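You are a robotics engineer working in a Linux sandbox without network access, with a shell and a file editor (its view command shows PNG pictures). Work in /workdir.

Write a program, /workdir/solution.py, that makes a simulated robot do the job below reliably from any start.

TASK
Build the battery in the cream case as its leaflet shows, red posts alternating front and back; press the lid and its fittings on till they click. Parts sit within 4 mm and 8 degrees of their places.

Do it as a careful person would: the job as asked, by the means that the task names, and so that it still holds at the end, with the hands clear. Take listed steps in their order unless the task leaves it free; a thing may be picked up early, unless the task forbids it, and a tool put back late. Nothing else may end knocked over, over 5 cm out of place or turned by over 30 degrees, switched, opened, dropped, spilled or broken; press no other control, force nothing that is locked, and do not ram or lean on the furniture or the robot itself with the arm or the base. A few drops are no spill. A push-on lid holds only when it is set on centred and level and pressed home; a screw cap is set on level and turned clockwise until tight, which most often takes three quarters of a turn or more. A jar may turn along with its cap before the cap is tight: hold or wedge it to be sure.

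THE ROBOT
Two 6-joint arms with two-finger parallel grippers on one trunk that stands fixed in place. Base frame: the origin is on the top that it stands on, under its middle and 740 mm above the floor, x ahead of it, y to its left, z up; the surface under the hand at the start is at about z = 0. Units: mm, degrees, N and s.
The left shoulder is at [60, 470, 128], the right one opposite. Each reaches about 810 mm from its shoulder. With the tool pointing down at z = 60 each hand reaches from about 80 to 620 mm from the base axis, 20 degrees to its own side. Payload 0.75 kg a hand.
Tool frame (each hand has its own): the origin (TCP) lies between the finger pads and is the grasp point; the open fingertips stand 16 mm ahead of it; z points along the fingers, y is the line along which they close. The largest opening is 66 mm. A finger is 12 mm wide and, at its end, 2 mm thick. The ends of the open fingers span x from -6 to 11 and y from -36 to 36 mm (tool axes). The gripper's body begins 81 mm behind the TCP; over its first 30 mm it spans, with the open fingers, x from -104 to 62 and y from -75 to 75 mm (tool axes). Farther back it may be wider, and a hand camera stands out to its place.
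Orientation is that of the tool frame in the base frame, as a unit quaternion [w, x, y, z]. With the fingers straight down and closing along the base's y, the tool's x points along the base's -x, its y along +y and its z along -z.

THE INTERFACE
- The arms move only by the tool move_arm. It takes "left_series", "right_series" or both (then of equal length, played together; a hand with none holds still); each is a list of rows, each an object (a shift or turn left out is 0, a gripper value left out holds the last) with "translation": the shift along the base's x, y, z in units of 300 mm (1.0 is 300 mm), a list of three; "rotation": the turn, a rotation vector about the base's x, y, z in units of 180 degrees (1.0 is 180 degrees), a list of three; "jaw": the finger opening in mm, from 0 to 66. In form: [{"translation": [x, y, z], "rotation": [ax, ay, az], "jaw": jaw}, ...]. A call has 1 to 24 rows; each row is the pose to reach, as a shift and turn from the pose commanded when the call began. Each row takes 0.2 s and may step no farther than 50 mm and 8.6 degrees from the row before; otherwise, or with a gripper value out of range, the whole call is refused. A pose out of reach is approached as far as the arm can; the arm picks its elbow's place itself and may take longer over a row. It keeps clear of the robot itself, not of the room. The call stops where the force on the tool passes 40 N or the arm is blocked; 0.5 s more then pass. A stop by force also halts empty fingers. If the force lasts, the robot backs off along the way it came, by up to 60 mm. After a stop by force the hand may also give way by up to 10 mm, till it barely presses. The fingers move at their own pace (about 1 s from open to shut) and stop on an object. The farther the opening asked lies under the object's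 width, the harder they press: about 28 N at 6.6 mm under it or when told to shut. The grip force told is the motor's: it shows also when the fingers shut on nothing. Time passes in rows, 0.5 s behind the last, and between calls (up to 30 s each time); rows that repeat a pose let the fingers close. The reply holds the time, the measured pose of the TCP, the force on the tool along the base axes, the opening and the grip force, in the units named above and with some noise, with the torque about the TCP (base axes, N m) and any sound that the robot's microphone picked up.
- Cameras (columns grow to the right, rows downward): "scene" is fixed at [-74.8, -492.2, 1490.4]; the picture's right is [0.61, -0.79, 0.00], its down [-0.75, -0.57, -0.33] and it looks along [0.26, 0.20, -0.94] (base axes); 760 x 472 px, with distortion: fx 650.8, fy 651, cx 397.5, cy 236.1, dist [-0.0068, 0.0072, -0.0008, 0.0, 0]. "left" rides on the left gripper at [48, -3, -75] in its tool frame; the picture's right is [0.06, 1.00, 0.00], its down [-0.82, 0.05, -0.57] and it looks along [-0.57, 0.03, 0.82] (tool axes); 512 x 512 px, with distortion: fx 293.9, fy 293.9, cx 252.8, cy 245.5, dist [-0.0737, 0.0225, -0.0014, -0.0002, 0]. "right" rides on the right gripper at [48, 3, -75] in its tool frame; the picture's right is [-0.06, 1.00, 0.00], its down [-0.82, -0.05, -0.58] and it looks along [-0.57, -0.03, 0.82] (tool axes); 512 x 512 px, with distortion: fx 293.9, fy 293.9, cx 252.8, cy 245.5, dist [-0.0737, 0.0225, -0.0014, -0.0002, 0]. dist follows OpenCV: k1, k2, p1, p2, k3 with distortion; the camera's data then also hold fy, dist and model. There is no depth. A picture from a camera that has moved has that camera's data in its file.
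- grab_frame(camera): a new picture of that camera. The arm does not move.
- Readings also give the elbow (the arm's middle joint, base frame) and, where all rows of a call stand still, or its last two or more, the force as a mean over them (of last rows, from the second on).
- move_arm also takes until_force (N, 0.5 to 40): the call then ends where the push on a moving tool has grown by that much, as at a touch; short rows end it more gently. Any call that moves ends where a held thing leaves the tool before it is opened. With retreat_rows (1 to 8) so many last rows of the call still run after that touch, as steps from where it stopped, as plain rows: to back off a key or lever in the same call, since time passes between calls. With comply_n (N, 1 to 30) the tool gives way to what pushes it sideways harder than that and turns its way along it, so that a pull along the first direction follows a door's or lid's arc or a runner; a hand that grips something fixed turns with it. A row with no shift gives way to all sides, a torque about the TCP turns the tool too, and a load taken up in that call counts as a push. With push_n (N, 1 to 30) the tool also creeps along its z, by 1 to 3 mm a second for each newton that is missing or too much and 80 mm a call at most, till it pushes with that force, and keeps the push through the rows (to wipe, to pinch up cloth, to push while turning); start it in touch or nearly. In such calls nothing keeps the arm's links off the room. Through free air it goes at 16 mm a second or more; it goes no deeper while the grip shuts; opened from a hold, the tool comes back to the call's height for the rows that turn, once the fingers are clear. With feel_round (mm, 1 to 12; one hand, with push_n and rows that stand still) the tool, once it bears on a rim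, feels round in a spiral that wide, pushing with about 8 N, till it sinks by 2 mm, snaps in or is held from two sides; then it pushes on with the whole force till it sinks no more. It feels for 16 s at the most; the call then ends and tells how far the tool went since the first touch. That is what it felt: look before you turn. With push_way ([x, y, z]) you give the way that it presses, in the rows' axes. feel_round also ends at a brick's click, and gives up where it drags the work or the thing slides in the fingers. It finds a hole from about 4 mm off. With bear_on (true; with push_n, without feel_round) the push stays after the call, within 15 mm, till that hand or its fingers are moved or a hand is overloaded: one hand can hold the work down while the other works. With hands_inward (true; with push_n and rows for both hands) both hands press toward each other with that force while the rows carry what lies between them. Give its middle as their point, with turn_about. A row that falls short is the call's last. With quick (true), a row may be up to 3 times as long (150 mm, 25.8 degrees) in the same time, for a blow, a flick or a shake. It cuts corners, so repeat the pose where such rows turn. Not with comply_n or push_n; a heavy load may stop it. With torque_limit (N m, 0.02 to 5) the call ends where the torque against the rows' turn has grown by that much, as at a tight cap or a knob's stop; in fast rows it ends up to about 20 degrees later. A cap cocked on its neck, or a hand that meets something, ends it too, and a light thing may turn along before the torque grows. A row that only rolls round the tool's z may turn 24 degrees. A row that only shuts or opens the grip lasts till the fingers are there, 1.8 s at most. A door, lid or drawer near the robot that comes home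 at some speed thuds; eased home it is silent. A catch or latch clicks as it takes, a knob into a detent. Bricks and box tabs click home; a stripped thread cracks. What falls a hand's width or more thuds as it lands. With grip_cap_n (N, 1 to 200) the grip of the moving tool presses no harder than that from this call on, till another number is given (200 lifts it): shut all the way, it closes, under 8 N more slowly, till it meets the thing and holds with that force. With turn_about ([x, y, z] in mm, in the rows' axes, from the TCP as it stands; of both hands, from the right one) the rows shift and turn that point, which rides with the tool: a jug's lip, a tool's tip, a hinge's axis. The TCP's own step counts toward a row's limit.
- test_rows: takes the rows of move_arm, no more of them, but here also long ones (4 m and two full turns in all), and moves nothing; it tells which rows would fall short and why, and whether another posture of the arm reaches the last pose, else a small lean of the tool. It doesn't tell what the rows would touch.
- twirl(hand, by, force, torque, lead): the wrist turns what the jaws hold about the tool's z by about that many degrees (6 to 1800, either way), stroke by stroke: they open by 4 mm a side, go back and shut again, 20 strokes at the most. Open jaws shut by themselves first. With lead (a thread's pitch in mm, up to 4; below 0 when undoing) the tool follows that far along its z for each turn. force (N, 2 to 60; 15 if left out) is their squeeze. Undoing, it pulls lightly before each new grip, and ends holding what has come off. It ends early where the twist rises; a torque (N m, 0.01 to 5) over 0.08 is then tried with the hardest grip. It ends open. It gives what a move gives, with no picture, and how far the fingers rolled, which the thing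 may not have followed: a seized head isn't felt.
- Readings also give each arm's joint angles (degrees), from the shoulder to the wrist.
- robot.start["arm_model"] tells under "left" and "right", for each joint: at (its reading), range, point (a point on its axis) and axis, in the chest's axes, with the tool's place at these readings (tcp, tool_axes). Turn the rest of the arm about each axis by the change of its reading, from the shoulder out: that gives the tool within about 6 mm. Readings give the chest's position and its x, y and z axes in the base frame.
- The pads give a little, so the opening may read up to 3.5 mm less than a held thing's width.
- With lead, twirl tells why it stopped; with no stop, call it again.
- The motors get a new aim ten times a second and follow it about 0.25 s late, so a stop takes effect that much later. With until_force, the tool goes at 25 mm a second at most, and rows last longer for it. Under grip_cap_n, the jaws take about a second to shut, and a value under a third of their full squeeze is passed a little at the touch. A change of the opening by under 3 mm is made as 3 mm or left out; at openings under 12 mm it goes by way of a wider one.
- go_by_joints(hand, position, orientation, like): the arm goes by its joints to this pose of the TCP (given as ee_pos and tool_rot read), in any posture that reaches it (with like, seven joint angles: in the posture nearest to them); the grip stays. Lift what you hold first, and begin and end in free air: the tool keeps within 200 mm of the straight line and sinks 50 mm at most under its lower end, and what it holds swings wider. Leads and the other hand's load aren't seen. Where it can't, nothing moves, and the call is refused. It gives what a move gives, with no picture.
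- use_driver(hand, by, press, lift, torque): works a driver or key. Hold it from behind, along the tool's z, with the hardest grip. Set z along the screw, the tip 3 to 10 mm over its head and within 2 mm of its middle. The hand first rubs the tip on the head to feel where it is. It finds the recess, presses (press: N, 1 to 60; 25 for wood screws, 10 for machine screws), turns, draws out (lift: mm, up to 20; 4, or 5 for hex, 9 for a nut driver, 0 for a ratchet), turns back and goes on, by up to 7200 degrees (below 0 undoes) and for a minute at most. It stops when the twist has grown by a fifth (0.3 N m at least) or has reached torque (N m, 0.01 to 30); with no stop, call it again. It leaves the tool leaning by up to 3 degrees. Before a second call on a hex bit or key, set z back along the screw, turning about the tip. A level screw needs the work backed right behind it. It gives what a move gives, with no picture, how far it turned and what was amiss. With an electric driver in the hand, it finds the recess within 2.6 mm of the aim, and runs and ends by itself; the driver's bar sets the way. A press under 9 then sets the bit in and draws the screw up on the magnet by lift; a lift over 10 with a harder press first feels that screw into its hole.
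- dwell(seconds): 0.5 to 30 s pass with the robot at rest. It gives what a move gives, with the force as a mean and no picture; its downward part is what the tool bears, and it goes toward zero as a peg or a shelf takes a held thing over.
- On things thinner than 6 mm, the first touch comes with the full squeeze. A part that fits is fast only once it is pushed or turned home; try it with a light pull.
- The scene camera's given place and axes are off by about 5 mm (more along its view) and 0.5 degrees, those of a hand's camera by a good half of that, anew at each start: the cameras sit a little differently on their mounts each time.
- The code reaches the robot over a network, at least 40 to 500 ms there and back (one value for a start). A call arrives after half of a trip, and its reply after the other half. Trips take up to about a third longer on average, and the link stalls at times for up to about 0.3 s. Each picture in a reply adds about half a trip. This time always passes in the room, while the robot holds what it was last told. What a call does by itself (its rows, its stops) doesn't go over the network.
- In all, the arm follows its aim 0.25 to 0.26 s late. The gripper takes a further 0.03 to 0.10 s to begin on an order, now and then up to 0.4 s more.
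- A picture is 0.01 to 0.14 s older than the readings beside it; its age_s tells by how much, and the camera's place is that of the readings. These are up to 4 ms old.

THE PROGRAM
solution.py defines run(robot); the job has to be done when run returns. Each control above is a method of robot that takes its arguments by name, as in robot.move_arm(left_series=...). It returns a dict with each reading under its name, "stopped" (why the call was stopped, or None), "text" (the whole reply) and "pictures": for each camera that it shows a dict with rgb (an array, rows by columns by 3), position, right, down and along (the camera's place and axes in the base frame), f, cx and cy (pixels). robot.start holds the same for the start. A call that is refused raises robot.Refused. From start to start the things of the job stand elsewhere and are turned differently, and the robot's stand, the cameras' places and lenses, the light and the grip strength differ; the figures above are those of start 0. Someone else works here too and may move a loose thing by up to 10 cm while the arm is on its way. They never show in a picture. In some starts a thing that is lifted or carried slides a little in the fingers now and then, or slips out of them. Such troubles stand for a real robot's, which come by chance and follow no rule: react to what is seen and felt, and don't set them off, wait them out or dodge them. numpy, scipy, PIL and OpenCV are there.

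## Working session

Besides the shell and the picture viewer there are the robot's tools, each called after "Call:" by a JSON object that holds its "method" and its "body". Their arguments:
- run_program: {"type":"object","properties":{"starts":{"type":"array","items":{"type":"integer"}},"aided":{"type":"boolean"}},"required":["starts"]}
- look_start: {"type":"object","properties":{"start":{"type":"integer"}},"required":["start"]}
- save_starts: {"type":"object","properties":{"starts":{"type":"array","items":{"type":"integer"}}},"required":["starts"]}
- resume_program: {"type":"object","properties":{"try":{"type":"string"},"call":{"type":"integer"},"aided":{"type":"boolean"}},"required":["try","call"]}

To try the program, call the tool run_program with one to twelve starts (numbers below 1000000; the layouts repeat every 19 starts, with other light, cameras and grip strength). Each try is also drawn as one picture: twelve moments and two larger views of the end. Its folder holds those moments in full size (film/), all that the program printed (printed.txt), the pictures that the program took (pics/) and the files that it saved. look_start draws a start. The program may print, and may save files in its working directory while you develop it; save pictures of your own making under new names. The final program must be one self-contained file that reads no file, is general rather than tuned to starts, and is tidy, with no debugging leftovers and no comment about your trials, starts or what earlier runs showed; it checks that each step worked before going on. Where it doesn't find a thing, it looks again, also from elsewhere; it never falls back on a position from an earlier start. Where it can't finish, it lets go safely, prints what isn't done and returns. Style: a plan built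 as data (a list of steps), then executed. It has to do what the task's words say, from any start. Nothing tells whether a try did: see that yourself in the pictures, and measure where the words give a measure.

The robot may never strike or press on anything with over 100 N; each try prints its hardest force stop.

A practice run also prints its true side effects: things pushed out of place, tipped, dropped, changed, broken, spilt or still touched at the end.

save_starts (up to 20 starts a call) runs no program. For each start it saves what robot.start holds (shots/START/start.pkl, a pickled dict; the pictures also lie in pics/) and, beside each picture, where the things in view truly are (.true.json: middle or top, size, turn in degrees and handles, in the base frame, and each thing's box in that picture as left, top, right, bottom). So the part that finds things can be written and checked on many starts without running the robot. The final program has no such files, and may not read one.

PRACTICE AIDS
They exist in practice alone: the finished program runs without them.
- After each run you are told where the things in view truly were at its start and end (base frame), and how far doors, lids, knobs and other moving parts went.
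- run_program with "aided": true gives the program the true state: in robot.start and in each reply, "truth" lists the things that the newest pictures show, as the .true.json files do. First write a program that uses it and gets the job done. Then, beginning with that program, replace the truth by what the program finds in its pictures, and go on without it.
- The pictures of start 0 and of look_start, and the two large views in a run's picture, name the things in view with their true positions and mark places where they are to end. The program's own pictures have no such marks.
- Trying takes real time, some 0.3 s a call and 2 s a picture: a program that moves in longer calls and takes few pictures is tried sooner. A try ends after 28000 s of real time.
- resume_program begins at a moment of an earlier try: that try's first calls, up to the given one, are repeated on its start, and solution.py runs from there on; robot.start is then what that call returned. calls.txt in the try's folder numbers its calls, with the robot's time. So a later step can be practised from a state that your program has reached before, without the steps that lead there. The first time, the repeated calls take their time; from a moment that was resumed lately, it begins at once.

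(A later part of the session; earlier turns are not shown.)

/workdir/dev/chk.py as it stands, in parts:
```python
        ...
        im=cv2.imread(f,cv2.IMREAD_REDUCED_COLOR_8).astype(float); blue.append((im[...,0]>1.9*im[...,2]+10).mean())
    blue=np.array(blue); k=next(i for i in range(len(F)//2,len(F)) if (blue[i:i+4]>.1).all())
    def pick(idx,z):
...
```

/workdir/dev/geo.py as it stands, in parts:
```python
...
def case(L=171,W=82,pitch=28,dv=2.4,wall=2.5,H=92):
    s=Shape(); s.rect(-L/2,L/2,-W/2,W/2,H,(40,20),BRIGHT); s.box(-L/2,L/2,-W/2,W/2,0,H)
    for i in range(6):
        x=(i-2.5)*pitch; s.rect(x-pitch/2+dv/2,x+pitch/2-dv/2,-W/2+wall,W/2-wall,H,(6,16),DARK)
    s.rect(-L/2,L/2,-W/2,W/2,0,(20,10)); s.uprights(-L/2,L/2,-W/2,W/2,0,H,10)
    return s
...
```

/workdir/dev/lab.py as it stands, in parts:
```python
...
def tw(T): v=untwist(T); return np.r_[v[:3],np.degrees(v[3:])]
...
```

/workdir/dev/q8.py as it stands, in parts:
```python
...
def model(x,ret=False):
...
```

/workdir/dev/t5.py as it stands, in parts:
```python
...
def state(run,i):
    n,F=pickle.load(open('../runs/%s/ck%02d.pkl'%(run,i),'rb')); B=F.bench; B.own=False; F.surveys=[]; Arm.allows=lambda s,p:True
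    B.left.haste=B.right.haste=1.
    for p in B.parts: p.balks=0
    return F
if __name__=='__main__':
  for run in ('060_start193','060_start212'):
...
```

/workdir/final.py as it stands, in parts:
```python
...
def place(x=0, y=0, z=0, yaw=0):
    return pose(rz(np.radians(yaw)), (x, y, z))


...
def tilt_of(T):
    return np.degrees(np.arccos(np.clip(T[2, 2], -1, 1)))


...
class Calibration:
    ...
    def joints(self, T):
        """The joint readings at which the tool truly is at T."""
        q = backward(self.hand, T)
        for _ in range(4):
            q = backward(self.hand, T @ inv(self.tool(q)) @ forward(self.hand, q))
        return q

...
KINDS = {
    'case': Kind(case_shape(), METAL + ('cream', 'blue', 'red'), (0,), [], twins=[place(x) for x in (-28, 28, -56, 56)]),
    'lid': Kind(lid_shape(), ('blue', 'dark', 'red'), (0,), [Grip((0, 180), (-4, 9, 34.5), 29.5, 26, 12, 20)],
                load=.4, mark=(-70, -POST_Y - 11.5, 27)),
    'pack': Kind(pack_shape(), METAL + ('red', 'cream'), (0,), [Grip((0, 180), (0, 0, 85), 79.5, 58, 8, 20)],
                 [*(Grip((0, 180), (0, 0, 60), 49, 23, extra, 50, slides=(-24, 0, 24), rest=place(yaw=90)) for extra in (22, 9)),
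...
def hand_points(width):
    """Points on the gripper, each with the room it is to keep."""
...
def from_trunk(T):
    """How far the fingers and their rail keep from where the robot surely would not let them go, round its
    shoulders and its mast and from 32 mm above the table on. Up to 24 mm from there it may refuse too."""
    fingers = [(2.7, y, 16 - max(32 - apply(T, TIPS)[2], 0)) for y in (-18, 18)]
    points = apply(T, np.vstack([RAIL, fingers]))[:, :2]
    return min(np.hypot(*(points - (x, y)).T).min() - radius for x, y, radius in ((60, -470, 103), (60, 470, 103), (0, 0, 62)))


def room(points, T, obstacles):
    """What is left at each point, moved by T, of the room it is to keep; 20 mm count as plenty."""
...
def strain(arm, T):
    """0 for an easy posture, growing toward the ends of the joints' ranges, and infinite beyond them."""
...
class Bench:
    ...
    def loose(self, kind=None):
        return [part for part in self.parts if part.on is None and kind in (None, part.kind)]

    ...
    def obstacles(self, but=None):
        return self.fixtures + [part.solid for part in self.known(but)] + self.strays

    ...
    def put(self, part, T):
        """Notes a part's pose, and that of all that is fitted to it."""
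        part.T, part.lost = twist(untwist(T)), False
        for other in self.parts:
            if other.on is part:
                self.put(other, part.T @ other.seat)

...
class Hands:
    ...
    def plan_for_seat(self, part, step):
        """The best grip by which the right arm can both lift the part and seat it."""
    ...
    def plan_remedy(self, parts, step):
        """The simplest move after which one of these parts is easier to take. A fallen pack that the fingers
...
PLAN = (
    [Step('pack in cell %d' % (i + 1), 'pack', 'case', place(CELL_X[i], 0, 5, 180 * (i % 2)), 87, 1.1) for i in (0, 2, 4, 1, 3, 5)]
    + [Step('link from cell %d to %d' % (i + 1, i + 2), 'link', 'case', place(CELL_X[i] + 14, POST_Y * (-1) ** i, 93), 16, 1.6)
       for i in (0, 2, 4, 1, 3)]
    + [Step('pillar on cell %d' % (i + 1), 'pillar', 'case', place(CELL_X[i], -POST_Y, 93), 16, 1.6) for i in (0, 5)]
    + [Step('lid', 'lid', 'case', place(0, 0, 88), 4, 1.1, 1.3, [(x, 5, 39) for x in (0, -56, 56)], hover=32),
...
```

View /tmp/a.png

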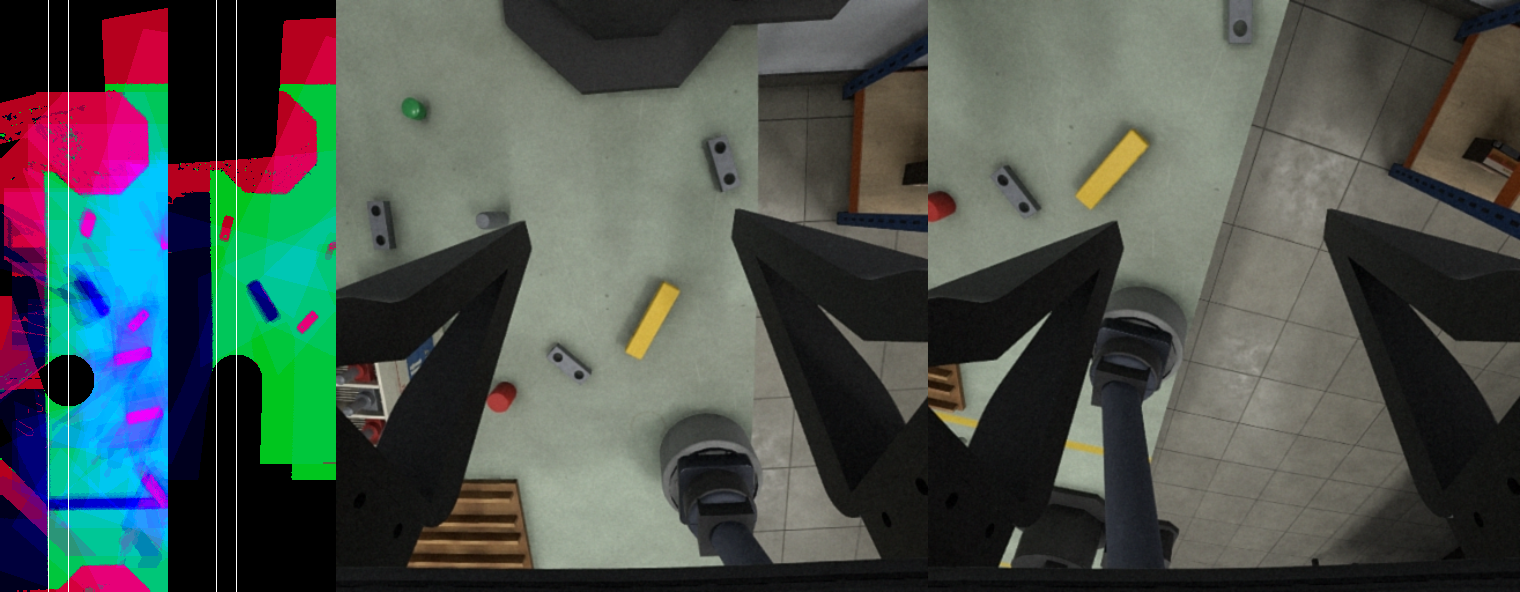

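View /workdir/runs/067_start401/film.png

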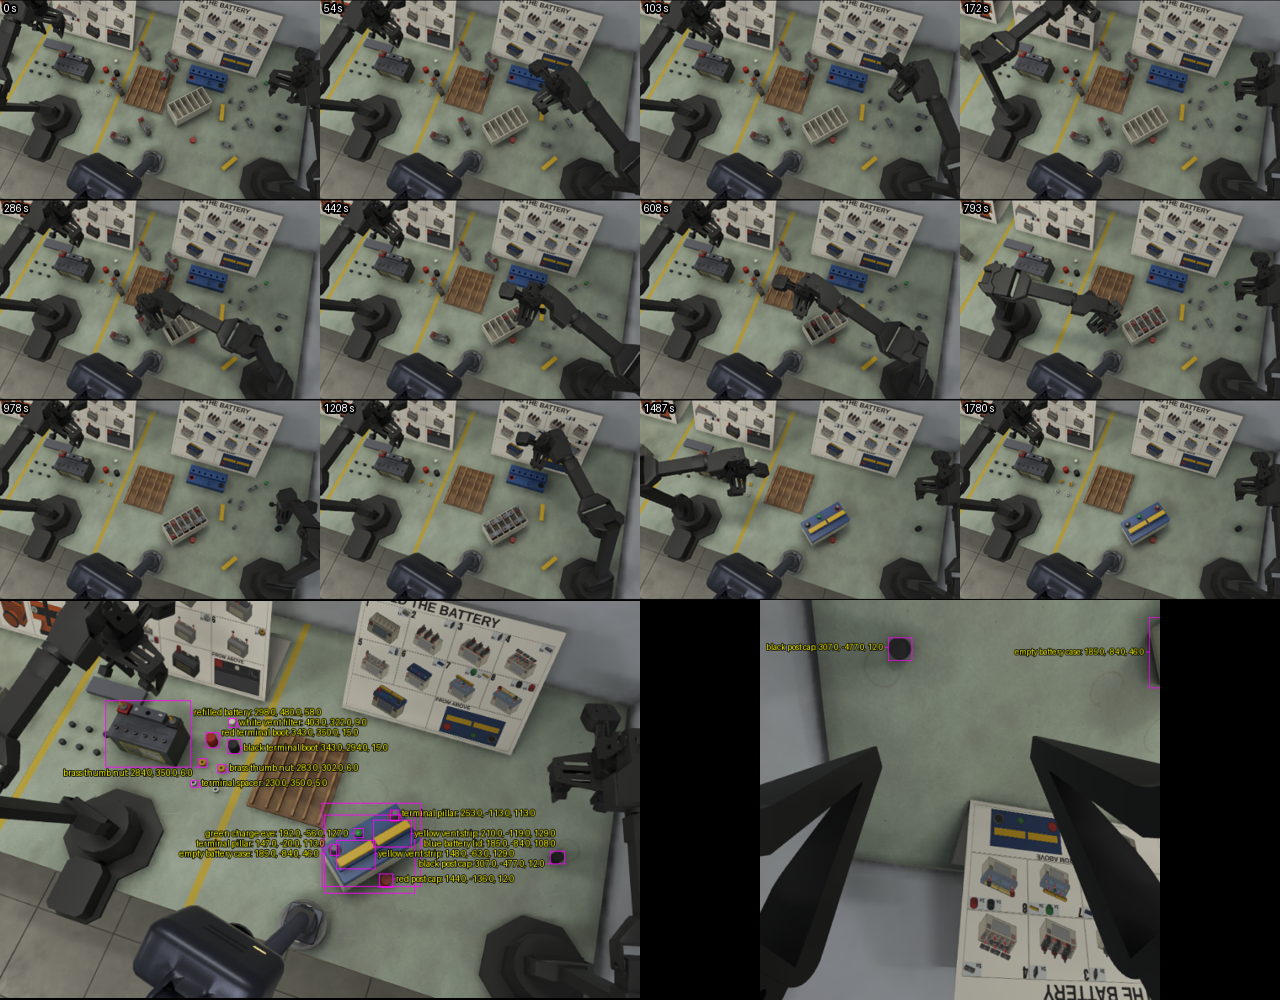

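```bash
cd /workdir/dev; sed -n 252,338p parts/p7*; cat parts/p5*
```

```text
    def takings(self, part, rest=UPRIGHT):
        """All ways in which either arm could take a part, the best first."""
        kind = KINDS[part.kind]
        plans = [plan for arm in (self.bench.right, self.bench.left)
                 for plan in (self.rightings(arm, part) if part.on_face else self.grips(arm, part, kind.grips + kind.spare_grips, rest))]
        return sorted(plans, key=lambda plan: plan.cost)

    def plan_relay(self, part, step, away_from=None, rests=(UPRIGHT,)):
        """A grip by either arm and a landing, in the first of these rests, where the right arm can take the part
        through the others, and for a step to its seat. Each grip that is followed up costs patience."""
        kind, origin, obstacles, (rest, *later) = KINDS[part.kind], part.T, self.bench.obstacles(part), rests
        grips, go_on = (kind.spare_grips, functools.partial(self.plan_relay, rests=later)) if later else (kind.grips, self.plan_for_seat)
        for plan in self.takings(part, rest)[:30]:
            def free(T):
                return self.can_go(plan.arm, T @ plan.hold, plan.grip.opening, part.kind, inv(plan.hold), obstacles)
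            options = []
            if self.patience > 0 and (plan.rights or free(origin)):
                self.patience -= 1
                for cost, part.T in self.landings(plan.arm, part, inv(plan.hold), plan.grip.opening + 2, rest)[:60]:
                    cost += 0 if away_from is None else 1e3 / np.linalg.norm(part.middle - away_from.middle)
                    options += [(cost + after.cost, part.T) for after in self.grips(self.bench.right, part, grips, *later[:1])[:1]]
            for _, part.T in sorted(options, key=lambda item: item[0])[:8]:
                if free(part.T) and (step is None or go_on(part, step)):
                    landing, part.T = part.T, origin
                    return functools.partial(self.relay, part, plan, landing)
            part.T = origin
        return None

    def plan_brushing(self, part, step):
        """A relay of a fallen pack in which the fingers may brush the things of the next workplace."""
        strays, self.bench.strays = self.bench.strays, [(shape, shifted(T, z=-10), span) for shape, T, span in self.bench.strays]
        relay, self.bench.strays = strays and part.on_face and self.plan_relay(part, step), strays
        return relay

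    def plan_turning(self, part, step):
        """A relay of a small fallen part to a place and a rest from which it can be stood up; if need be, it is
        first moved as it lies."""
        kind, origin = KINDS[part.kind], part.T
        for (moved, turned), turn in itertools.product(((0, 1), (1, 0), (1, 1)), kind.turns if kind.small and tilt_of(origin) > 45 else ()):
            part.T = origin @ place(yaw=turn)
            relay = self.plan_relay(part, step, rests=[shifted(part.T, *-part.middle[:2])] * moved + kind.falls[:turned] + [UPRIGHT])
            if relay:
                return relay
        part.T = origin
        return None

    def slides(self, part):
        """The rows of poses by which a fallen pack could slide freely to a bare place, the shortest first."""
        origin, others, body = part.T, self.bench.obstacles(part)[1:], KINDS['pack'].body(4)
        flat = place(yaw=yaw_of(tipped(origin))) @ lying(ry, -90 * np.sign(origin[2, 0]), 13.5, 52)
        middle, least = part.middle, room(body, origin, others).clip(None, 0) - 1
        moves = itertools.product((0, 35, 65, 100, 140, 185), range(0, 360, 30), (0, -35, 35, -70, 70))
        for far, way, turn in sorted((move for move in moves if move[0] or not move[1]), key=lambda move: move[0] + abs(move[2]))[1:]:
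            goal = place(*(middle + rz(np.radians(way)) @ (far, 0, 0))[:2], 0, turn) @ flat
            poses = [between(origin, goal, share) for share in np.linspace(0, 1, (far + abs(turn)) // 10 + 1)[1:]]
            swept = np.vstack([apply(T, body[:, :3]) for T in (poses[::-3] if middle[2] < 16 else poses[-1:])])
            swept = swept[part.shape.distance(apply(inv(origin), swept)) > 12]
            if all((room(body, T, others) > least).all() for T in poses[::-1]) and self.bench.is_bare(swept):
                yield poses

    def plan_tow(self, part, step):
        """A grip at its posts by which a fallen pack is slid to where it can be stood up, or at least nearer."""
        origin, others, options = part.T, self.bench.obstacles(part), []
        plans = [plan for arm in (self.bench.right, self.bench.left) for plan in self.grips(arm, part, TOWING * bool(part.on_face), origin)[:10]
                 if self.can_go(arm, origin @ plan.hold, plan.grip.opening, None, None, others)]
        for poses in self.slides(part) if plans else ():
            part.T = poses[-1]
            gain = np.subtract(*(np.linalg.norm(apply(T, (0, 0, 52)) - SHOULDER['right']) for T in (origin, part.T)))
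            after, part.T = [plan.cost for plan in self.takings(part)] + [50 - gain / 10] * bool(gain > 60), origin
            costs = [plan.cost + self.stance(plan.arm, poses[-1] @ plan.hold, plan.grip.opening, others) for plan in plans if after]
            for cost, plan in sorted(zip(costs, plans), key=lambda item: item[0])[:3]:
                path, width = [plan.arm.model.joints(T @ plan.hold) for T in poses], plan.grip.opening
                if (np.isfinite(cost) and self.is_free(plan.arm, path, hand_points(width), others)
                        and self.can_go(plan.arm, poses[-1] @ plan.hold, width, None, None, others)):
                    cramped = -room(KINDS['pack'].body(14), poses[-1], others[1:]).min().clip(None, 0)
                    abroad = [max(apply(T, (0, 0, 85))[1] + 30 - self.bench.tape, 0) for T in (origin, poses[-1])]
                    options.append((cost + after[0] + (len(poses) + cramped + abroad[1] - abroad[0]) / 4, plan, poses))
                    break
            if sum(option[0] < 25 for option in options) == 6:
                break
        return functools.partial(self.tow, part, *min(options, key=lambda item: item[0])[1:]) if options else None

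    def strokes(self, arm, part, way, far):
        """The pairs of poses between which the shut fingers could slide a part that far, the best first. A link is
        drawn by a corner of the fingertips in its leading hole; other parts are pushed from behind, the lid at its ridge."""
        hand, others, found, by_hole = hand_points(0), self.bench.obstacles(part), [], part.kind == 'link' and tilt_of(part.T) < 20
        hole = apply(part.T, (np.copysign(14, part.T[:3, 0] @ (way + (.1, 0, 0))), 0, 8))


# ---------------------------------------------------------------- grips and the room they need

UPRIGHT = np.eye(4)
PADS, TIPS = np.array([2.7, 0, 11]), np.array([2.7, 0, 16])


class Grip:
    """A way to hold a part: the turns of the hand, the place of the pads' middle, the fingertips' lowest height,
    the width held and how much wider the fingers open for it. The hand may lean along the part, roll across
    it and slide along it. All this is given for the part as it rests."""

    def __init__(self, yaws, pads, tips, width, extra, lean=40, rolls=(0,), slides=(0,), rest=UPRIGHT):
        self.width, self.opening, self.holds = width, min(width + extra, 66), []
        for lean, roll, slide, yaw in itertools.product(range(-lean, lean + 1, 10), rolls, slides, yaws):
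            R = pointing(yaw, lean) @ rx(np.radians(roll))
            reach = (pads[2] - tips - abs(R[2, :2]) @ (5.75, self.opening / 2 + 2)) / -R[2, 2]
            if reach > 2:
                cost = (lean / 20) ** 2 + abs(roll) / 7 + abs(slide) / 15
                self.holds.append((inv(rest) @ pose(R, np.add(pads, (slide, 0, 0)) - R @ (2.7, 0, 16 - reach)), cost))


class Kind:
    """A sort of part: its shape and colours, the turns that leave it alike, how it is held, a red mark that
    tells its ends apart, the poses other than standing in which it may come to rest (a small part is stood up by
    way of the first), and the moves that leave it looking much alike."""

    def __init__(self, shape, colours, turns, grips, spare_grips=(), load=0., mark=None, falls=(), twins=()):
        self.shape, self.colours, self.turns, self.mark, self.load = shape, colours, turns, mark, load
        self.grips, self.spare_grips, self.falls, self.twins = list(grips), list(spare_grips), list(falls), list(twins)
        self.points = shape.edge_points(np.array([0, 0, 1e3]))[::4, :3]
        self.middle = np.array([0, 0, self.points[:, 2].max() / 2])
        self.span = np.linalg.norm(self.points, axis=1).max()
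        self.round, self.small = len(turns) > 2, self.span < 50

    def body(self, margin):
        """Points on the part, each with the room it is to keep."""
        return np.c_[self.points, np.full(len(self.points), margin)]

    def lowest(self, T):
        return apply(T, self.points)[:, 2].min()


def lying(axis, degrees, height, middle):
    """A part turned over, with a point of its upright axis at a height above the table."""
    R = axis(np.radians(degrees))
    return pose(R, (0, 0, height) - R @ (0, 0, middle))


def round_kind(shape, colours, width, height, pads, tips, slide=-7):
    turns, side, flip = range(0, 360, 30), lying(ry, 90, width / 2, height / 2), lying(rx, 180, height, 0)
    spare = [*(Grip(turns, (0, 0, z), z - 7, width, 9, 50) for z in {pads, min(pads, 16)}),
             Grip((0, 180), (pads - height / 2, 0, width / 2), 1.8, width, 13, 50, slides=(0, slide), rest=side),
             Grip(turns, (0, 0, height - pads), 2.5, width, 9, 50, rest=flip)]
    return Kind(shape, colours, turns, [Grip(turns, (0, 0, pads), tips, width, 13)], spare, falls=[side, flip], twins=[flip])


def towing_grip(sides, yaws, leans, width, extra):
    """A grip from the side round a pack's posts, or round one of them."""
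    grip = Grip((), (), 0, width, extra)
    for side, yaw, lean, way in itertools.product(sides, yaws, leans, (-1, 1)):
        R, z = pointing(yaw, way * lean), 97 if side else np.interp(lean, (75, 120), (87, 99))
        grip.holds.append((pose(R, (0, side * POST_Y, z) - R @ PADS), abs(side) + abs(R[1, 2]) + ((lean - 80) / 30) ** 2))
    return grip


TOWING = [towing_grip((0,), (0, 180), range(45, 121, 15), 58, 8), towing_grip((-1, 1), range(0, 360, 20), (55, 75, 92), 8, 16)]
METAL = ('lead', 'dark')
ON_EDGE = lying(rx, 90, 8.5, 5)
STRIP_FALLS = [lying(ry, 90, 39, 10), lying(rx, 90, 9, 10), lying(rx, -90, 9, 10), lying(rx, 180, 10, 10)]
KINDS = {
    'case': Kind(case_shape(), METAL + ('cream', 'blue', 'red'), (0,), [], twins=[place(x) for x in (-28, 28, -56, 56)]),
    'lid': Kind(lid_shape(), ('blue', 'dark', 'red'), (0,), [Grip((0, 180), (-4, 9, 34.5), 29.5, 26, 12, 20)],
                load=.4, mark=(-70, -POST_Y - 11.5, 27)),
    'pack': Kind(pack_shape(), METAL + ('red', 'cream'), (0,), [Grip((0, 180), (0, 0, 85), 79.5, 58, 8, 20)],
                 [*(Grip((0, 180), (0, 0, 60), 49, 23, extra, 50, slides=(-24, 0, 24), rest=place(yaw=90)) for extra in (22, 9)),
                  Grip((0, 180), (0, 0, 85), 78, 58, 8)],
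                 load=1., mark=(0, -POST_Y, 81),
                 falls=[lying(axis, side * tilt, height, 52) for side in (-1, 1)
                        for axis, tilt, height in ((ry, 90, 13), (ry, 79, 24), (ry, 58, 38), (ry, 30, 51), (rx, 90, 37))]),
    'strip': Kind(strip_shape(), ('yellow',), (0, 180), [Grip((0, 180), (0, 0, 16.3), 11.5, 18, 13)],
                  [Grip((0, 180), (0, 0, 15), 9, 18, 9, slides=(-25, 0, 25)),
                   Grip((0, 180), (0, 0, 14), 2.5, 21, 9, 20, (-28, 28), (-25, 0, 25)),
                   *(Grip((0, 180), (-28, 0, 9), 2, width, 13, 50, rest=rest) for width, rest in zip((20, 20, 18), STRIP_FALLS[1:]))],
                  falls=STRIP_FALLS),
    'link': Kind(link_shape(), METAL, (0, 180), [Grip((0, 180), (0, 0, 7), 2.5, 17, 13)],
                 [Grip((90, 270), (0, 0, 7), 2.5, 46, 11), Grip((0, 180), (0, 0, 7.5), 2.5, 17, 8, slides=(-14, 0, 14)),
                  Grip((0, 180), (0, 0, 9), 2, 18, 8, 20, (-14, 14), (-14, 0, 14)), Grip((0, 180), (0, 0, 10), 5, 10, 13, 20, rest=ON_EDGE),
                  Grip((90, 270), (0, -3.5, 8.5), 2.3, 46, 11, 50, rest=ON_EDGE)],
                 falls=[ON_EDGE], twins=[ON_EDGE]),
    'pillar': round_kind(pillar_shape(), METAL, 15, 40, 29, 21),
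    'eye': round_kind(eye_shape(), ('green',), 16.6, 20, 13, 9, -2.4),
    'red cap': round_kind(cap_shape((.35, -.67, -.65), 11.8), ('red',), 24, 23, 16, 9),
    'black cap': round_kind(cap_shape(-BRIGHT, 12), METAL, 24, 23, 16, 9),
}

# The gripper's rail, motor, cameras and wrist as boxes in the tool's frame.
HAND_BODY = [((-18, -75, -100), (20, 75, -70)), ((-35, -40, -105), (35, 40, -90)), ((42, -9, -95), (62, 9, -73)),
             ((-112, -25, -140), (-60, 25, -93)), ((-40, -30, -215), (25, 30, -105))]


@functools.lru_cache(64)
def hand_points(width):
    """Points on the gripper, each with the room it is to keep."""
    points = []
    for z in (16, 11, 6, 0, -8, -17, -27, -38, -50, -62):
        x0, x1, y0, y1 = (np.interp(-z, -np.array(FINGER)[:, 0], column) for column in np.array(FINGER)[:, 1:].T)
        points += [(x, side * (width / 2 + y), z, np.interp(-z, (-16, 20), (1, 3)))
                   for side in (-1, 1) for x in np.linspace(x0, x1, 3 if z > -20 else 4) for y in (y0, y1)]
    for low, high in HAND_BODY:
        axes = [np.linspace(a, b, int((b - a) / 22) + 2) for a, b in zip(low, high)]
        grid = np.stack(np.meshgrid(*axes), -1).reshape(-1, 3)
        points += [(*p, 7) for p in grid[((grid == low) | (grid == high)).any(1)]]
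    return np.array(points)


OPEN_HAND = hand_points(66)
RAIL = np.array([(x, y, z) for x in (-18, 20) for y in range(-75, 76, 15) for z in (-100, -70)])


def from_trunk(T):
    """How far the fingers and their rail keep from where the robot surely would not let them go, round its
    shoulders and its mast and from 32 mm above the table on. Up to 24 mm from there it may refuse too."""
    fingers = [(2.7, y, 16 - max(32 - apply(T, TIPS)[2], 0)) for y in (-18, 18)]
    points = apply(T, np.vstack([RAIL, fingers]))[:, :2]
    return min(np.hypot(*(points - (x, y)).T).min() - radius for x, y, radius in ((60, -470, 103), (60, 470, 103), (0, 0, 62)))


def room(points, T, obstacles):
    """What is left at each point, moved by T, of the room it is to keep; 20 mm count as plenty."""
    world = apply(T, points[:, :3])
    low, high = world.min(0) - 30, world.max(0) + 30
    left = np.full(len(points), 20.)
    for shape, where, span in obstacles:
        if (where[:3, 3] > low - span).all() and (where[:3, 3] < high + span).all():
            near = np.linalg.norm(world - where[:3, 3], axis=1) < span + 30
            if near.any():
                left[near] = np.minimum(left[near], shape.distance(apply(inv(where), world[near])) - points[near, 3])
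    return left


def strain(arm, T):
    """0 for an easy posture, growing toward the ends of the joints' ranges, and infinite beyond them."""
    q = arm.model.joints(T)
    spare = np.degrees(np.minimum(q - LOWEST, HIGHEST - q))
    if spare.min() < 0 or arm.elbow_room(q) < 5 or apart(arm.model.tool(q), T)[0] > 1:
        return np.inf
    return ((1 - spare / (10, 10, 25, 10, 15, 12)).clip(0) ** 2).sum() * 3


def tipped(T, tilt=0., lift=14.):
    """The pose of a fallen pack once it has been tipped up over its lower edge to that tilt, and lifted."""
    side = np.sign(T[2, 0])
    R, edge = rz(np.arctan2(-T[0, 1], T[1, 1])) @ ry(-side * np.radians(tilt)), (-11.5 * side, 0, 0)
    return pose(R, apply(T, edge) - R @ edge + (0, 0, lift - 36 * abs(T[2, 1])))


def backed(T, gap):
    """The pose drawn back from what it grips: as nearly straight up as the fingers' faces and the trunk allow."""
    up = (0, 0, 1) - T[2, 1] * T[:3, 1]
    way = max((way / way[2] for way in (up, up - T[:3, 2], up - 4 * T[:3, 2]) if way is up or way[2] > .5 * np.linalg.norm(way)),
              key=lambda way: min(from_trunk(shifted(T, *35 * way)), 24))
    return shifted(T, *gap * way)
```

```bash
cd /workdir/dev; cat parts/p9*
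```

```text
# ---------------------------------------------------------------- the job

HOVER = 5.5


class Step:
    """One part to fit: its seat on the case or lid, how far it slides in, its play there, and how far above that
    it is lined up. One that clicks rests a little above its seat before, and has spots on its top to press."""

    def __init__(self, name, kind, on, seat, depth, play, rests=0., press_at=(), hover=HOVER):
        self.name, self.kind, self.on, self.seat = name, kind, on, seat
        self.depth, self.play, self.rests, self.press_at, self.hover = depth, play, rests, press_at, hover


PLAN = (
    [Step('pack in cell %d' % (i + 1), 'pack', 'case', place(CELL_X[i], 0, 5, 180 * (i % 2)), 87, 1.1) for i in (0, 2, 4, 1, 3, 5)]
    + [Step('link from cell %d to %d' % (i + 1, i + 2), 'link', 'case', place(CELL_X[i] + 14, POST_Y * (-1) ** i, 93), 16, 1.6)
       for i in (0, 2, 4, 1, 3)]
    + [Step('pillar on cell %d' % (i + 1), 'pillar', 'case', place(CELL_X[i], -POST_Y, 93), 16, 1.6) for i in (0, 5)]
    + [Step('lid', 'lid', 'case', place(0, 0, 88), 4, 1.1, 1.3, [(x, 5, 39) for x in (0, -56, 56)], hover=32),
       Step('charge eye', 'eye', 'lid', place(14, -26, 29), 8, 1., 5.7, [(0, 0, 20)])]
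    + [Step('vent strip at the %s end' % end, 'strip', 'lid', place(x, 9, 31), 8, 1., 1.5, [(x, 0, 20) for x in (0, -26, 26)])
       for end, x in (('+', -42), ('-', 42))]
    + [Step(kind, kind, 'lid', place(x, -POST_Y, 27), 20, 1.2, 3, [(0, 0, 23)]) for kind, x in (('red cap', -70), ('black cap', 70))]
)


class NoPlan(Trouble):
    """There is no way to go on with things as they are known."""


class Fitter(Scout):
    """Carries out the steps of the plan."""

    def __init__(self, bench):
        super().__init__(bench)
        self.clicked = []

    def see_base(self, base, view):
        """Finds the case or the lid anew in a picture that shows only a part of it. True where it was found.
        One that has moved far counts as not found, since it might be taken one cell off."""
        others = self.bench.neighbours(base.T, [view], base)
        fit = refine([view], base.shape, base.T, spread((1.2, 1.2, .5), (.15, .15, .4)), others)
        if fit.count > 25 and fit.score < .62:
            wider = locate([view], base.shape, base.T, spread((5, 5, .5), (.15, .15, 2.5)), others, good=.65)
            fit = wider if wider.score > fit.score + .05 else fit
        note('  base %.2f %d' % (fit.score, fit.count), tw(inv(base.T) @ fit.T))
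        moved, turned = apart(base.T, fit.T)
        if fit.count > 25 and fit.score > .45 and moved + 1.5 * turned < 5:
            self.bench.put(self.bench.case, fit.T @ inv(base.seat) if base.on else fit.T)
            return fit.count > (30 if fit.score > .7 else 60)
        return False

    def fetch(self, step):
        """Takes a part for this step into the right hand, if need be after moving it or its neighbour to a better spot."""
        for _ in range(6):
            self.bench.ground()
            parts = sorted((part for part in self.bench.loose(step.kind) if not part.lost),
                           key=lambda part: len(part.tried) + np.linalg.norm(part.middle - SHOULDER['right']) / 500)
            parts = [part for part in parts if part.middle[2] > 75] or parts
            if not parts:
                raise NoPlan('no %s is to be found' % step.kind)
            for part in parts:
                plan = self.plan_for_seat(part, step)
                if plan:
                    note('  direct', tw(part.T), round(plan.cost, 1), round(tilt_of(plan.hold)))
                    return self.pick(part, plan)
            remedy = self.plan_remedy(parts, step)
            if remedy is None:
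                break
            remedy()
        for part in parts:
            self.bench.lose(part)
        raise NoPlan('no %s can be gripped where it lies' % step.kind)

    def bring(self, arm, step, again):
        """Carries the held part over its seat. Where it hides all of what it goes on, or did not go in before,
        looks at both from beside the case."""
        base, part = self.bench.base(step), self.held
        seatings = self.seatings(arm, part, self.in_hand, arm.width, step)
        if not seatings:
            raise Trouble('the %s cannot be seated as it is held' % part.kind)
        seat = part.seat = seatings[0][1]

        def above(aside=0):
            T = shifted(base.T @ place(y=aside) @ seat @ inv(self.in_hand), z=step.depth + 25)
            return self.raised(arm, T, self.travel_height(part.kind, self.in_hand))
        beside = [aside for aside in (115, -115) if np.isfinite(self.stance(arm, above(aside), arm.width, self.bench.obstacles(part)))]
        for aside in beside + [0] if again or step.kind == 'lid' else [0] + beside:
            self.travel(arm, above(aside))
            view = arm.look(2)
            self.see_held(arm, view, *(1.5, 2, 0) * bool(aside and again))
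            if self.see_base(base, view):
                if aside:
                    self.travel(arm, above())
                return seat
        self.bench.lose(self.bench.case)
        raise Trouble('the case is not where it was')

    def height(self, arm, step, seat):
        """How far the held part is above its seat."""
        return (inv(self.bench.base(step).T @ seat) @ arm.tool @ self.in_hand)[2, 3]

    def line_up(self, arm, step, seat, gap):
        """Brings the held part to that gap above the mouth of its seat, by what the camera shows of both."""
        base, kind = self.bench.base(step), KINDS[step.kind]
        for attempt in range(8):
            view = arm.look(2)
            f1 = self.see_held(arm, view)
            self.see_base(base, view)
            mouth = base.T @ shifted(seat, z=step.depth)
            note('  see %.2f' % f1.score, tw(inv(mouth) @ self.held.T))
            if arm.reply['right_wrist_force'][2] > 25:
                raise Trouble('something is in the way of the %s' % step.kind)
            if arm.correct(mouth @ inv(self.in_hand), self.in_hand[:3, 3], gap, step.play * (.55 + .06 * attempt),
                           5 if kind.round else .8 * abs(kind.points[:, :2]).max(), gap == step.hover):
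                return

    def enter(self, arm, step, seat):
        """Lines the held part up above its seat and lets it in. False where it lands on a rim."""
        if not arm.line(shifted(self.bench.base(step).T @ seat @ inv(self.in_hand), z=step.depth + step.hover + 1.5), 15):
            raise Trouble('something is in the way of the %s' % step.kind)
        for gap in sorted({step.hover, HOVER}, reverse=True):
            self.line_up(arm, step, seat, gap)
        for mm in (6.5 + min(self.height(arm, step, seat) - step.depth, 9), 4):
            arm.sink(self.in_hand[:3, 3], mm)
            self.check_held()
            note('  sunk %.1f' % (step.depth - self.height(arm, step, seat)), arm.reply['right_wrist_force'])
            if step.depth - self.height(arm, step, seat) > min(3.5, step.depth / 6):
                return True
        return False

    def lower(self, arm, step, seat):
        """Lets the part down into its seat. True where it got there, or as near as it does before it clicks."""
        base = self.bench.base(step)
        for slack in (2.2, 5.5):
            arm.line(shifted(base.T @ seat @ inv(self.in_hand), z=-2), 12, free=False)
            f1 = self.see_held(arm, arm.look(2), 1.5, 1.5)
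            note('  lowered %.2f' % f1.score, tw(inv(base.T @ seat) @ self.held.T), arm.reply['right_wrist_force'], arm.reply['stopped'])
            if self.height(arm, step, seat) < step.rests + slack:
                return True
        return False

    def insert(self, arm, step):
        """Brings the held part into its seat and presses it if it is to click; where it sticks, tries a little aside."""
        clicks = arm.clicks
        for attempt, aside in enumerate(((0, 0), (0, 0), (1, 0), (-1, 0), (0, 1), (0, -1))):
            seat = self.bring(arm, step, attempt > 0)
            if self.enter(arm, step, shifted(seat, *np.multiply(aside, step.play))) and self.lower(arm, step, seat):
                if step.press_at and arm.clicks <= clicks:
                    arm.press(self.in_hand[:3, 3])
                if not step.press_at or self.height(arm, step, seat) < step.rests + 1.2:
                    return
            if step.press_at and arm.clicks > clicks:
                return
            self.rise(arm, step.depth + step.hover + 15)
        raise Trouble('the %s does not go in' % step.kind)

    def press_with_fingertips(self, arm, part, step):
        """Presses a fitting home from above with the shut fingers."""
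        obstacles, clicks = self.bench.obstacles(part), arm.clicks
        for spot in step.press_at:
            turns = [pointing(yaw_of(part.T) + yaw, lean) for yaw in range(0, 360, 90) for lean in (0, 12, -12)]
            tools = [pose(R, apply(part.T, spot) - R @ TIPS) for R in turns]
            costs = [self.stance(arm, T, 0, obstacles) + (tilt_of(T) - 180) ** 2 / 400 + .1 * abs(arm.model.joints(T)[5] - arm.q[5])
                     for T in tools]
            if arm.clicks <= clicks and np.isfinite(min(costs)):
                T = tools[np.argmin(costs)]
                self.travel(arm, self.raised(arm, T, self.travel_height()), 0)
                arm.line(shifted(T, z=step.rests + 6), 15)
                arm.settle(shifted(T, z=step.rests + 6), TIPS)
                arm.line(shifted(T, z=step.rests - 1), 6, free=False)
                arm.press(TIPS)
                self.rise(arm)

    def inspect(self, arm, part, widely=False, again=False):
        """Looks, from here and if need be from elsewhere, where the case has got to, and how the part sits on it.
        A pack is judged by its red post, from three sides."""
        bench, kind, views, reds, found = self.bench, KINDS[part.kind], [], [], False
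        tools = [self.viewpoint(arm, apply(part.T, 2 * kind.middle), 215, pointing(yaw, lean))
                 for yaw in range(-180, 180, 30) for lean in (-15, 0, 15)]
        tools = sorted((T for T in tools if T is not None), key=lambda T: abs(arm.model.joints(T) - arm.q).max())
        for view in self.looks(arm, tools[:1] + tools[5::6][:2]):
            views.append(view)
            found |= self.see_base(bench.lid if bench.lid.on else bench.case, view)
            doubt = spread((1.2, 1.2, 1.5), (.7, .7, .01 if kind.round else 1.5))
            fit = locate(views, part.shape, part.T, doubt * (1 + 3 * widely), bench.neighbours(part.T, views, part), searches=2 * widely)
            reds.append(red_share(view, self.mats[arm.hand], part.T))
            note('  inspect %.2f %d %.2f' % (fit.score, fit.count, reds[-1]), tw(inv(part.T) @ fit.T))
            if part.kind == 'pack':
                fit.score = np.median(reds)
            elif found and fit.score > .42:
                break
        if not views:
            raise Trouble('the %s cannot be looked at' % part.kind)
        if found or again:
            return fit
        bench.lose(bench.case)
        self.find_lost(())
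        return self.inspect(arm, part, widely, True)

    def may_have_dropped_in(self, part, step):
        """Whether a part left the fingers over its seat; a small one, close over it."""
        if part.seat is None:
            return False
        x, y, z = (part.T - self.bench.base(step).T @ part.seat)[:3, 3]
        return np.hypot(x, y) < 25 and (z < step.depth + 12 or not KINDS[part.kind].small)

    def fit(self, step):
        """Fits one part, and checks it by eye and, if it is to click, by ear."""
        bench, arm, base = self.bench, self.bench.right, self.bench.base(step)
        self.fetch(step)
        part, clicks, doubt = self.held, arm.clicks, None
        part.seat = None
        try:
            self.insert(arm, step)
            self.release(arm, min(arm.width + 9, 62))
        except Slipped as error:
            if not self.may_have_dropped_in(part, step):
                raise
            doubt = error
            self.rise(arm)
        part.on = base
        bench.put(base, base.T)
        try:
            seen = self.inspect(arm, part).score > ({'pack': .26, 'link': .6}.get(part.kind, .36) if doubt else .26)
            if step.press_at and arm.clicks <= clicks and (seen or not doubt):
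                self.press_with_fingertips(arm, part, step)
                fit = self.inspect(arm, part, arm.clicks <= clicks)
                seen, part.T = fit.score > .4, fit.T if arm.clicks <= clicks else part.T
        except self.faults:
            seen = not doubt
        if not (arm.clicks > clicks if step.press_at else seen):
            part.on, part.lost = None, not seen
            raise doubt or Trouble('the %s does not sit home' % step.kind)
        self.clicked += [(part, step)] * bool(step.press_at)

    def secure(self):
        """Where a catch was heard to let go again, presses each fitting once more. True where all are home."""
        arm = self.bench.right
        for part, step in self.clicked:
            if arm.clicks + self.bench.left.clicks < len(self.clicked):
                self.press_with_fingertips(arm, part, step)
        return arm.clicks + self.bench.left.clicks >= len(self.clicked)

    def recover(self, step, afresh):
        """Frees the hands, presses home what has come loose and finds what has gone astray; afresh, it looks
        over the whole bench."""
        if self.held:
            self.put_back()
        for arm in (self.bench.right, self.bench.left):
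            self.rise(arm)
        self.secure()
        if afresh:
            self.look_round()
        self.find_lost([step.kind])

    def carry_out(self, step):
        troubles = []
        while len(troubles) < 12 and sum(isinstance(trouble, NoPlan) for trouble in troubles) < 3:
            try:
                if troubles:
                    self.recover(step, isinstance(troubles[-1], NoPlan))
                return self.fit(step)
            except self.faults as error:
                troubles.append(error)
                print('Setback with the %s: %s.' % (step.name, error))
                note('TROUBLE', step.name, error)
        raise Trouble(troubles[-1])

    def clear_hands(self):
        """Sets down what is still held, in a good place or else right where it is, and parks both arms."""
        for action in (lambda: self.held and self.put_back(), lambda: self.held and self.let_down(),
                       lambda: self.park(self.bench.right), lambda: self.park(self.bench.left)):
            try:
                action()
            except self.faults as error:
                print('While clearing the hands:', error)


def run(robot):
    fitter, steps = Fitter(Bench(robot, [step.kind for step in PLAN])), list(PLAN)
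    try:
        fitter.prepare()
        fitter.find_lost()
        while steps:
            fitter.carry_out(steps[0])
            steps.pop(0)
        print('The battery is built.' if fitter.secure() else 'Not done: a fitting has come loose again.')
    except fitter.faults as error:
        print('Stopped: %s. Not done: %s.' % (error, ', '.join(step.name for step in steps) or 'pressing a loose fitting home'))
    fitter.clear_hands()
```

Call:
{"method": "save_starts", "body": {"starts": [401]}}

```text
shots/401: start.pkl, pics/000_scene.true.json, pics/000_right.true.json, pics/000_left.true.json
```

```bash
cd /workdir/dev; sed -i 's/k=next(i for i in range(len(F)\/\/2,len(F)) if (blue\[i:i+4\]>.1).all())/k=next(i for th in (.1,.05,.02,.005,-1) for i in range(len(F)\/\/2,len(F)) if (blue[i:i+4]>th).all())/' chk.py; (python3 chk.py 067 > /tmp/chk.txt 2>&1 &); time python3 t7.py 067_start401 2>&1 | head -1 | cut -c1-1200; cat /tmp/chk.txt; grep -n grab ../runs/067_start401/calls.txt | tail -5 | cut -c1-200
```

```text
Traceback (most recent call last):
1056:1056 1726.3 s grab_frame
1058:1058 1730.3 s grab_frame
1060:1060 1732.6 s grab_frame
1062:1062 1737.0 s grab_frame
1064:1064 1739.6 s grab_frame
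real	0m13.498s
user	0m12.655s
sys	0m0.605s
```

View /tmp/a.png

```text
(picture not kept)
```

```bash
cd /workdir/dev; ls ../runs/060_start192 | grep ck | tail -3; cat > t9.py <<'E'
from t5 import *
def scene():
    F=state('060_start192',17); B=F.bench
    print(tw(B.case.T)); B.put(B.case,place(185,-84,0,138)); p=B.loose('red cap')[0]; p.T=place(144,-136); p.tried=[]
    return F,B,p
if __name__=='__main__':
  F,B,p=scene(); obs=B.obstacles(p); K=KINDS[p.kind]
  for arm in (B.right,B.left):
    rows=[]
    for gi,g in enumerate(K.grips+K.spare_grips):
      for hold,c in g.holds:
        T=p.T@hold; s=strain(arm,T)
        if np.isfinite(s) and tilt_of(T)>120:
            P=hand_points(g.opening+2); r=room(P,T,obs); rows.append((round(r.min(),1),gi,round(tilt_of(T)),T[:3,2].round(2).tolist(),np.degrees(arm.model.joints(T)).round().tolist(),round(from_trunk(T)),P[r.argmin()].round().tolist(),round(s,1)))
    for r in sorted(rows,reverse=True)[:12]: print(arm.hand,r)
  t=time.time(); print(F.plan_for_seat(p,PLAN[17]),F.plan_remedy([p],PLAN[17]),time.time()-t)
E
python3 t9.py | sed 's/np.float64//g' | cut -c1-230; python3 t7.py 067_start401 2>&1 | tail -4 | cut -c1-300; cat /tmp/chk.txt; ls -l /tmp/a.png
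```

```text
ck17.pkl
ck18.pkl
ckend.pkl
[277.06 -74.93   0.1   -0.2   -0.01 136.61]
right ((8.0), 1, 150, [0.43, 0.25, -0.87], [91.0, 4.0, 134.0, -49.0, 37.0, 98.0], 53, [8.0, -18.0, 16.0, 1.0], (0.0))
right ((8.0), 1, 150, [0.25, 0.43, -0.87], [83.0, -1.0, 141.0, -45.0, 17.0, 61.0], 74, [8.0, -18.0, 16.0, 1.0], (2.2))
right ((8.0), 1, 140, [0.56, 0.32, -0.77], [98.0, 6.0, 138.0, -69.0, 41.0, -58.0], 53, [-3.0, -18.0, 16.0, 1.0], (0.0))
right ((8.0), 1, 140, [0.56, 0.32, -0.77], [97.0, 6.0, 138.0, -68.0, 41.0, 120.0], 53, [8.0, -18.0, 16.0, 1.0], (0.0))
right ((8.0), 1, 130, [0.66, 0.38, -0.64], [102.0, 10.0, 140.0, -82.0, 49.0, 138.0], 53, [8.0, -18.0, 16.0, 1.0], (0.0))
right ((8.0), 0, 150, [0.43, 0.25, -0.87], [91.0, 4.0, 134.0, -49.0, 37.0, 98.0], 53, [8.0, -20.0, 16.0, 1.0], (0.0))
right ((8.0), 0, 150, [0.25, 0.43, -0.87], [83.0, -1.0, 141.0, -45.0, 17.0, 61.0], 74, [8.0, -20.0, 16.0, 1.0], (2.2))
right ((8.0), 0, 140, [0.56, 0.32, -0.77], [98.0, 6.0, 138.0, -69.0, 41.0, -58.0], 53, [-3.0, -20.0, 16.0, 1.0], (0.0))
right ((8.0), 0, 140, [0.56, 0.32, -0.77], [97.0, 6.0, 138.0, -68.0, 41.0, 120.0], 53, [8.0, -20.0, 16.0, 1.0], (0.0))
right ((4.3), 1, 150, [0.25, 0.43, -0.87], [83.0, -1.0, 142.0, -48.0, 17.0, -116.0], 76, [62.0, 9.0, -73.0, 7.0], (2.4))
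right ((4.3), 0, 150, [0.25, 0.43, -0.87], [83.0, -1.0, 142.0, -48.0, 17.0, -116.0], 76, [62.0, 9.0, -73.0, 7.0], (2.4))
right ((3.7), 1, 150, [0.43, 0.25, -0.87], [92.0, 4.0, 135.0, -50.0, 37.0, -81.0], 53, [62.0, -9.0, -73.0, 7.0], (0.0))
left ((-21.3), 1, 150, [0.43, -0.25, -0.87], [-91.0, 50.0, 56.0, 32.0, 62.0, -70.0], 60, [20.0, 54.0, -70.0, 7.0], (1.5))
left ((-21.3), 0, 150, [0.43, -0.25, -0.87], [-91.0, 50.0, 56.0, 32.0, 62.0, -70.0], 60, [20.0, 54.0, -70.0, 7.0], (1.5))
left ((-28.2), 1, 140, [0.56, -0.32, -0.77], [-94.0, 48.0, 63.0, 45.0, 57.0, -82.0], 46, [25.0, 30.0, -215.0, 7.0], (0.5))
left ((-28.2), 0, 140, [0.56, -0.32, -0.77], [-94.0, 48.0, 63.0, 45.0, 57.0, -82.0], 46, [25.0, 30.0, -215.0, 7.0], (0.5))
left ((-31.4), 1, 160, [0.17, -0.3, -0.94], [-86.0, 47.0, 58.0, 12.0, 57.0, -28.0], 74, [30.0, 44.0, -50.0, 3.0], (1.1))
left ((-31.4), 1, 160, [-0.17, -0.3, -0.94], [-79.0, 50.0, 53.0, -13.0, 63.0, 48.0], 56, [30.0, 44.0, -50.0, 3.0], (2.0))
left ((-31.4), 0, 160, [0.17, -0.3, -0.94], [-86.0, 47.0, 58.0, 12.0, 57.0, -28.0], 74, [27.0, 44.0, -38.0, 3.0], (1.1))
left ((-31.4), 0, 160, [-0.17, -0.3, -0.94], [-79.0, 50.0, 53.0, -13.0, 63.0, 48.0], 56, [30.0, 46.0, -50.0, 3.0], (2.0))
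left ((-31.8), 1, 160, [0.17, -0.3, -0.94], [-86.0, 46.0, 60.0, 12.0, 56.0, 152.0], 71, [-26.0, -44.0, -50.0, 3.0], (0.8))
left ((-31.8), 1, 160, [-0.17, -0.3, -0.94], [-78.0, 49.0, 55.0, -13.0, 61.0, -131.0], 56, [-26.0, -44.0, -50.0, 3.0], (1.6))
left ((-31.8), 0, 160, [-0.17, -0.3, -0.94], [-78.0, 49.0, 55.0, -13.0, 61.0, -131.0], 56, [-26.0, -46.0, -50.0, 3.0], (1.6))
left ((-31.9), 0, 160, [0.17, -0.3, -0.94], [-86.0, 46.0, 60.0, 12.0, 56.0, 152.0], 71, [-23.0, -44.0, -38.0, 3.0], (0.8))
None None 87.53319954872131
  File "/workdir/dev/t7.py", line 19, in looks
    n,item=next(it); assert item[0]==arm.hand,n; F.n=n; yield view(self,item)
                            ^^^^^^^^^^^^^^^^^
AssertionError: 137
-rw-r--r-- 1 agent agent 1851558 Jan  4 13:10 /tmp/a.png
```

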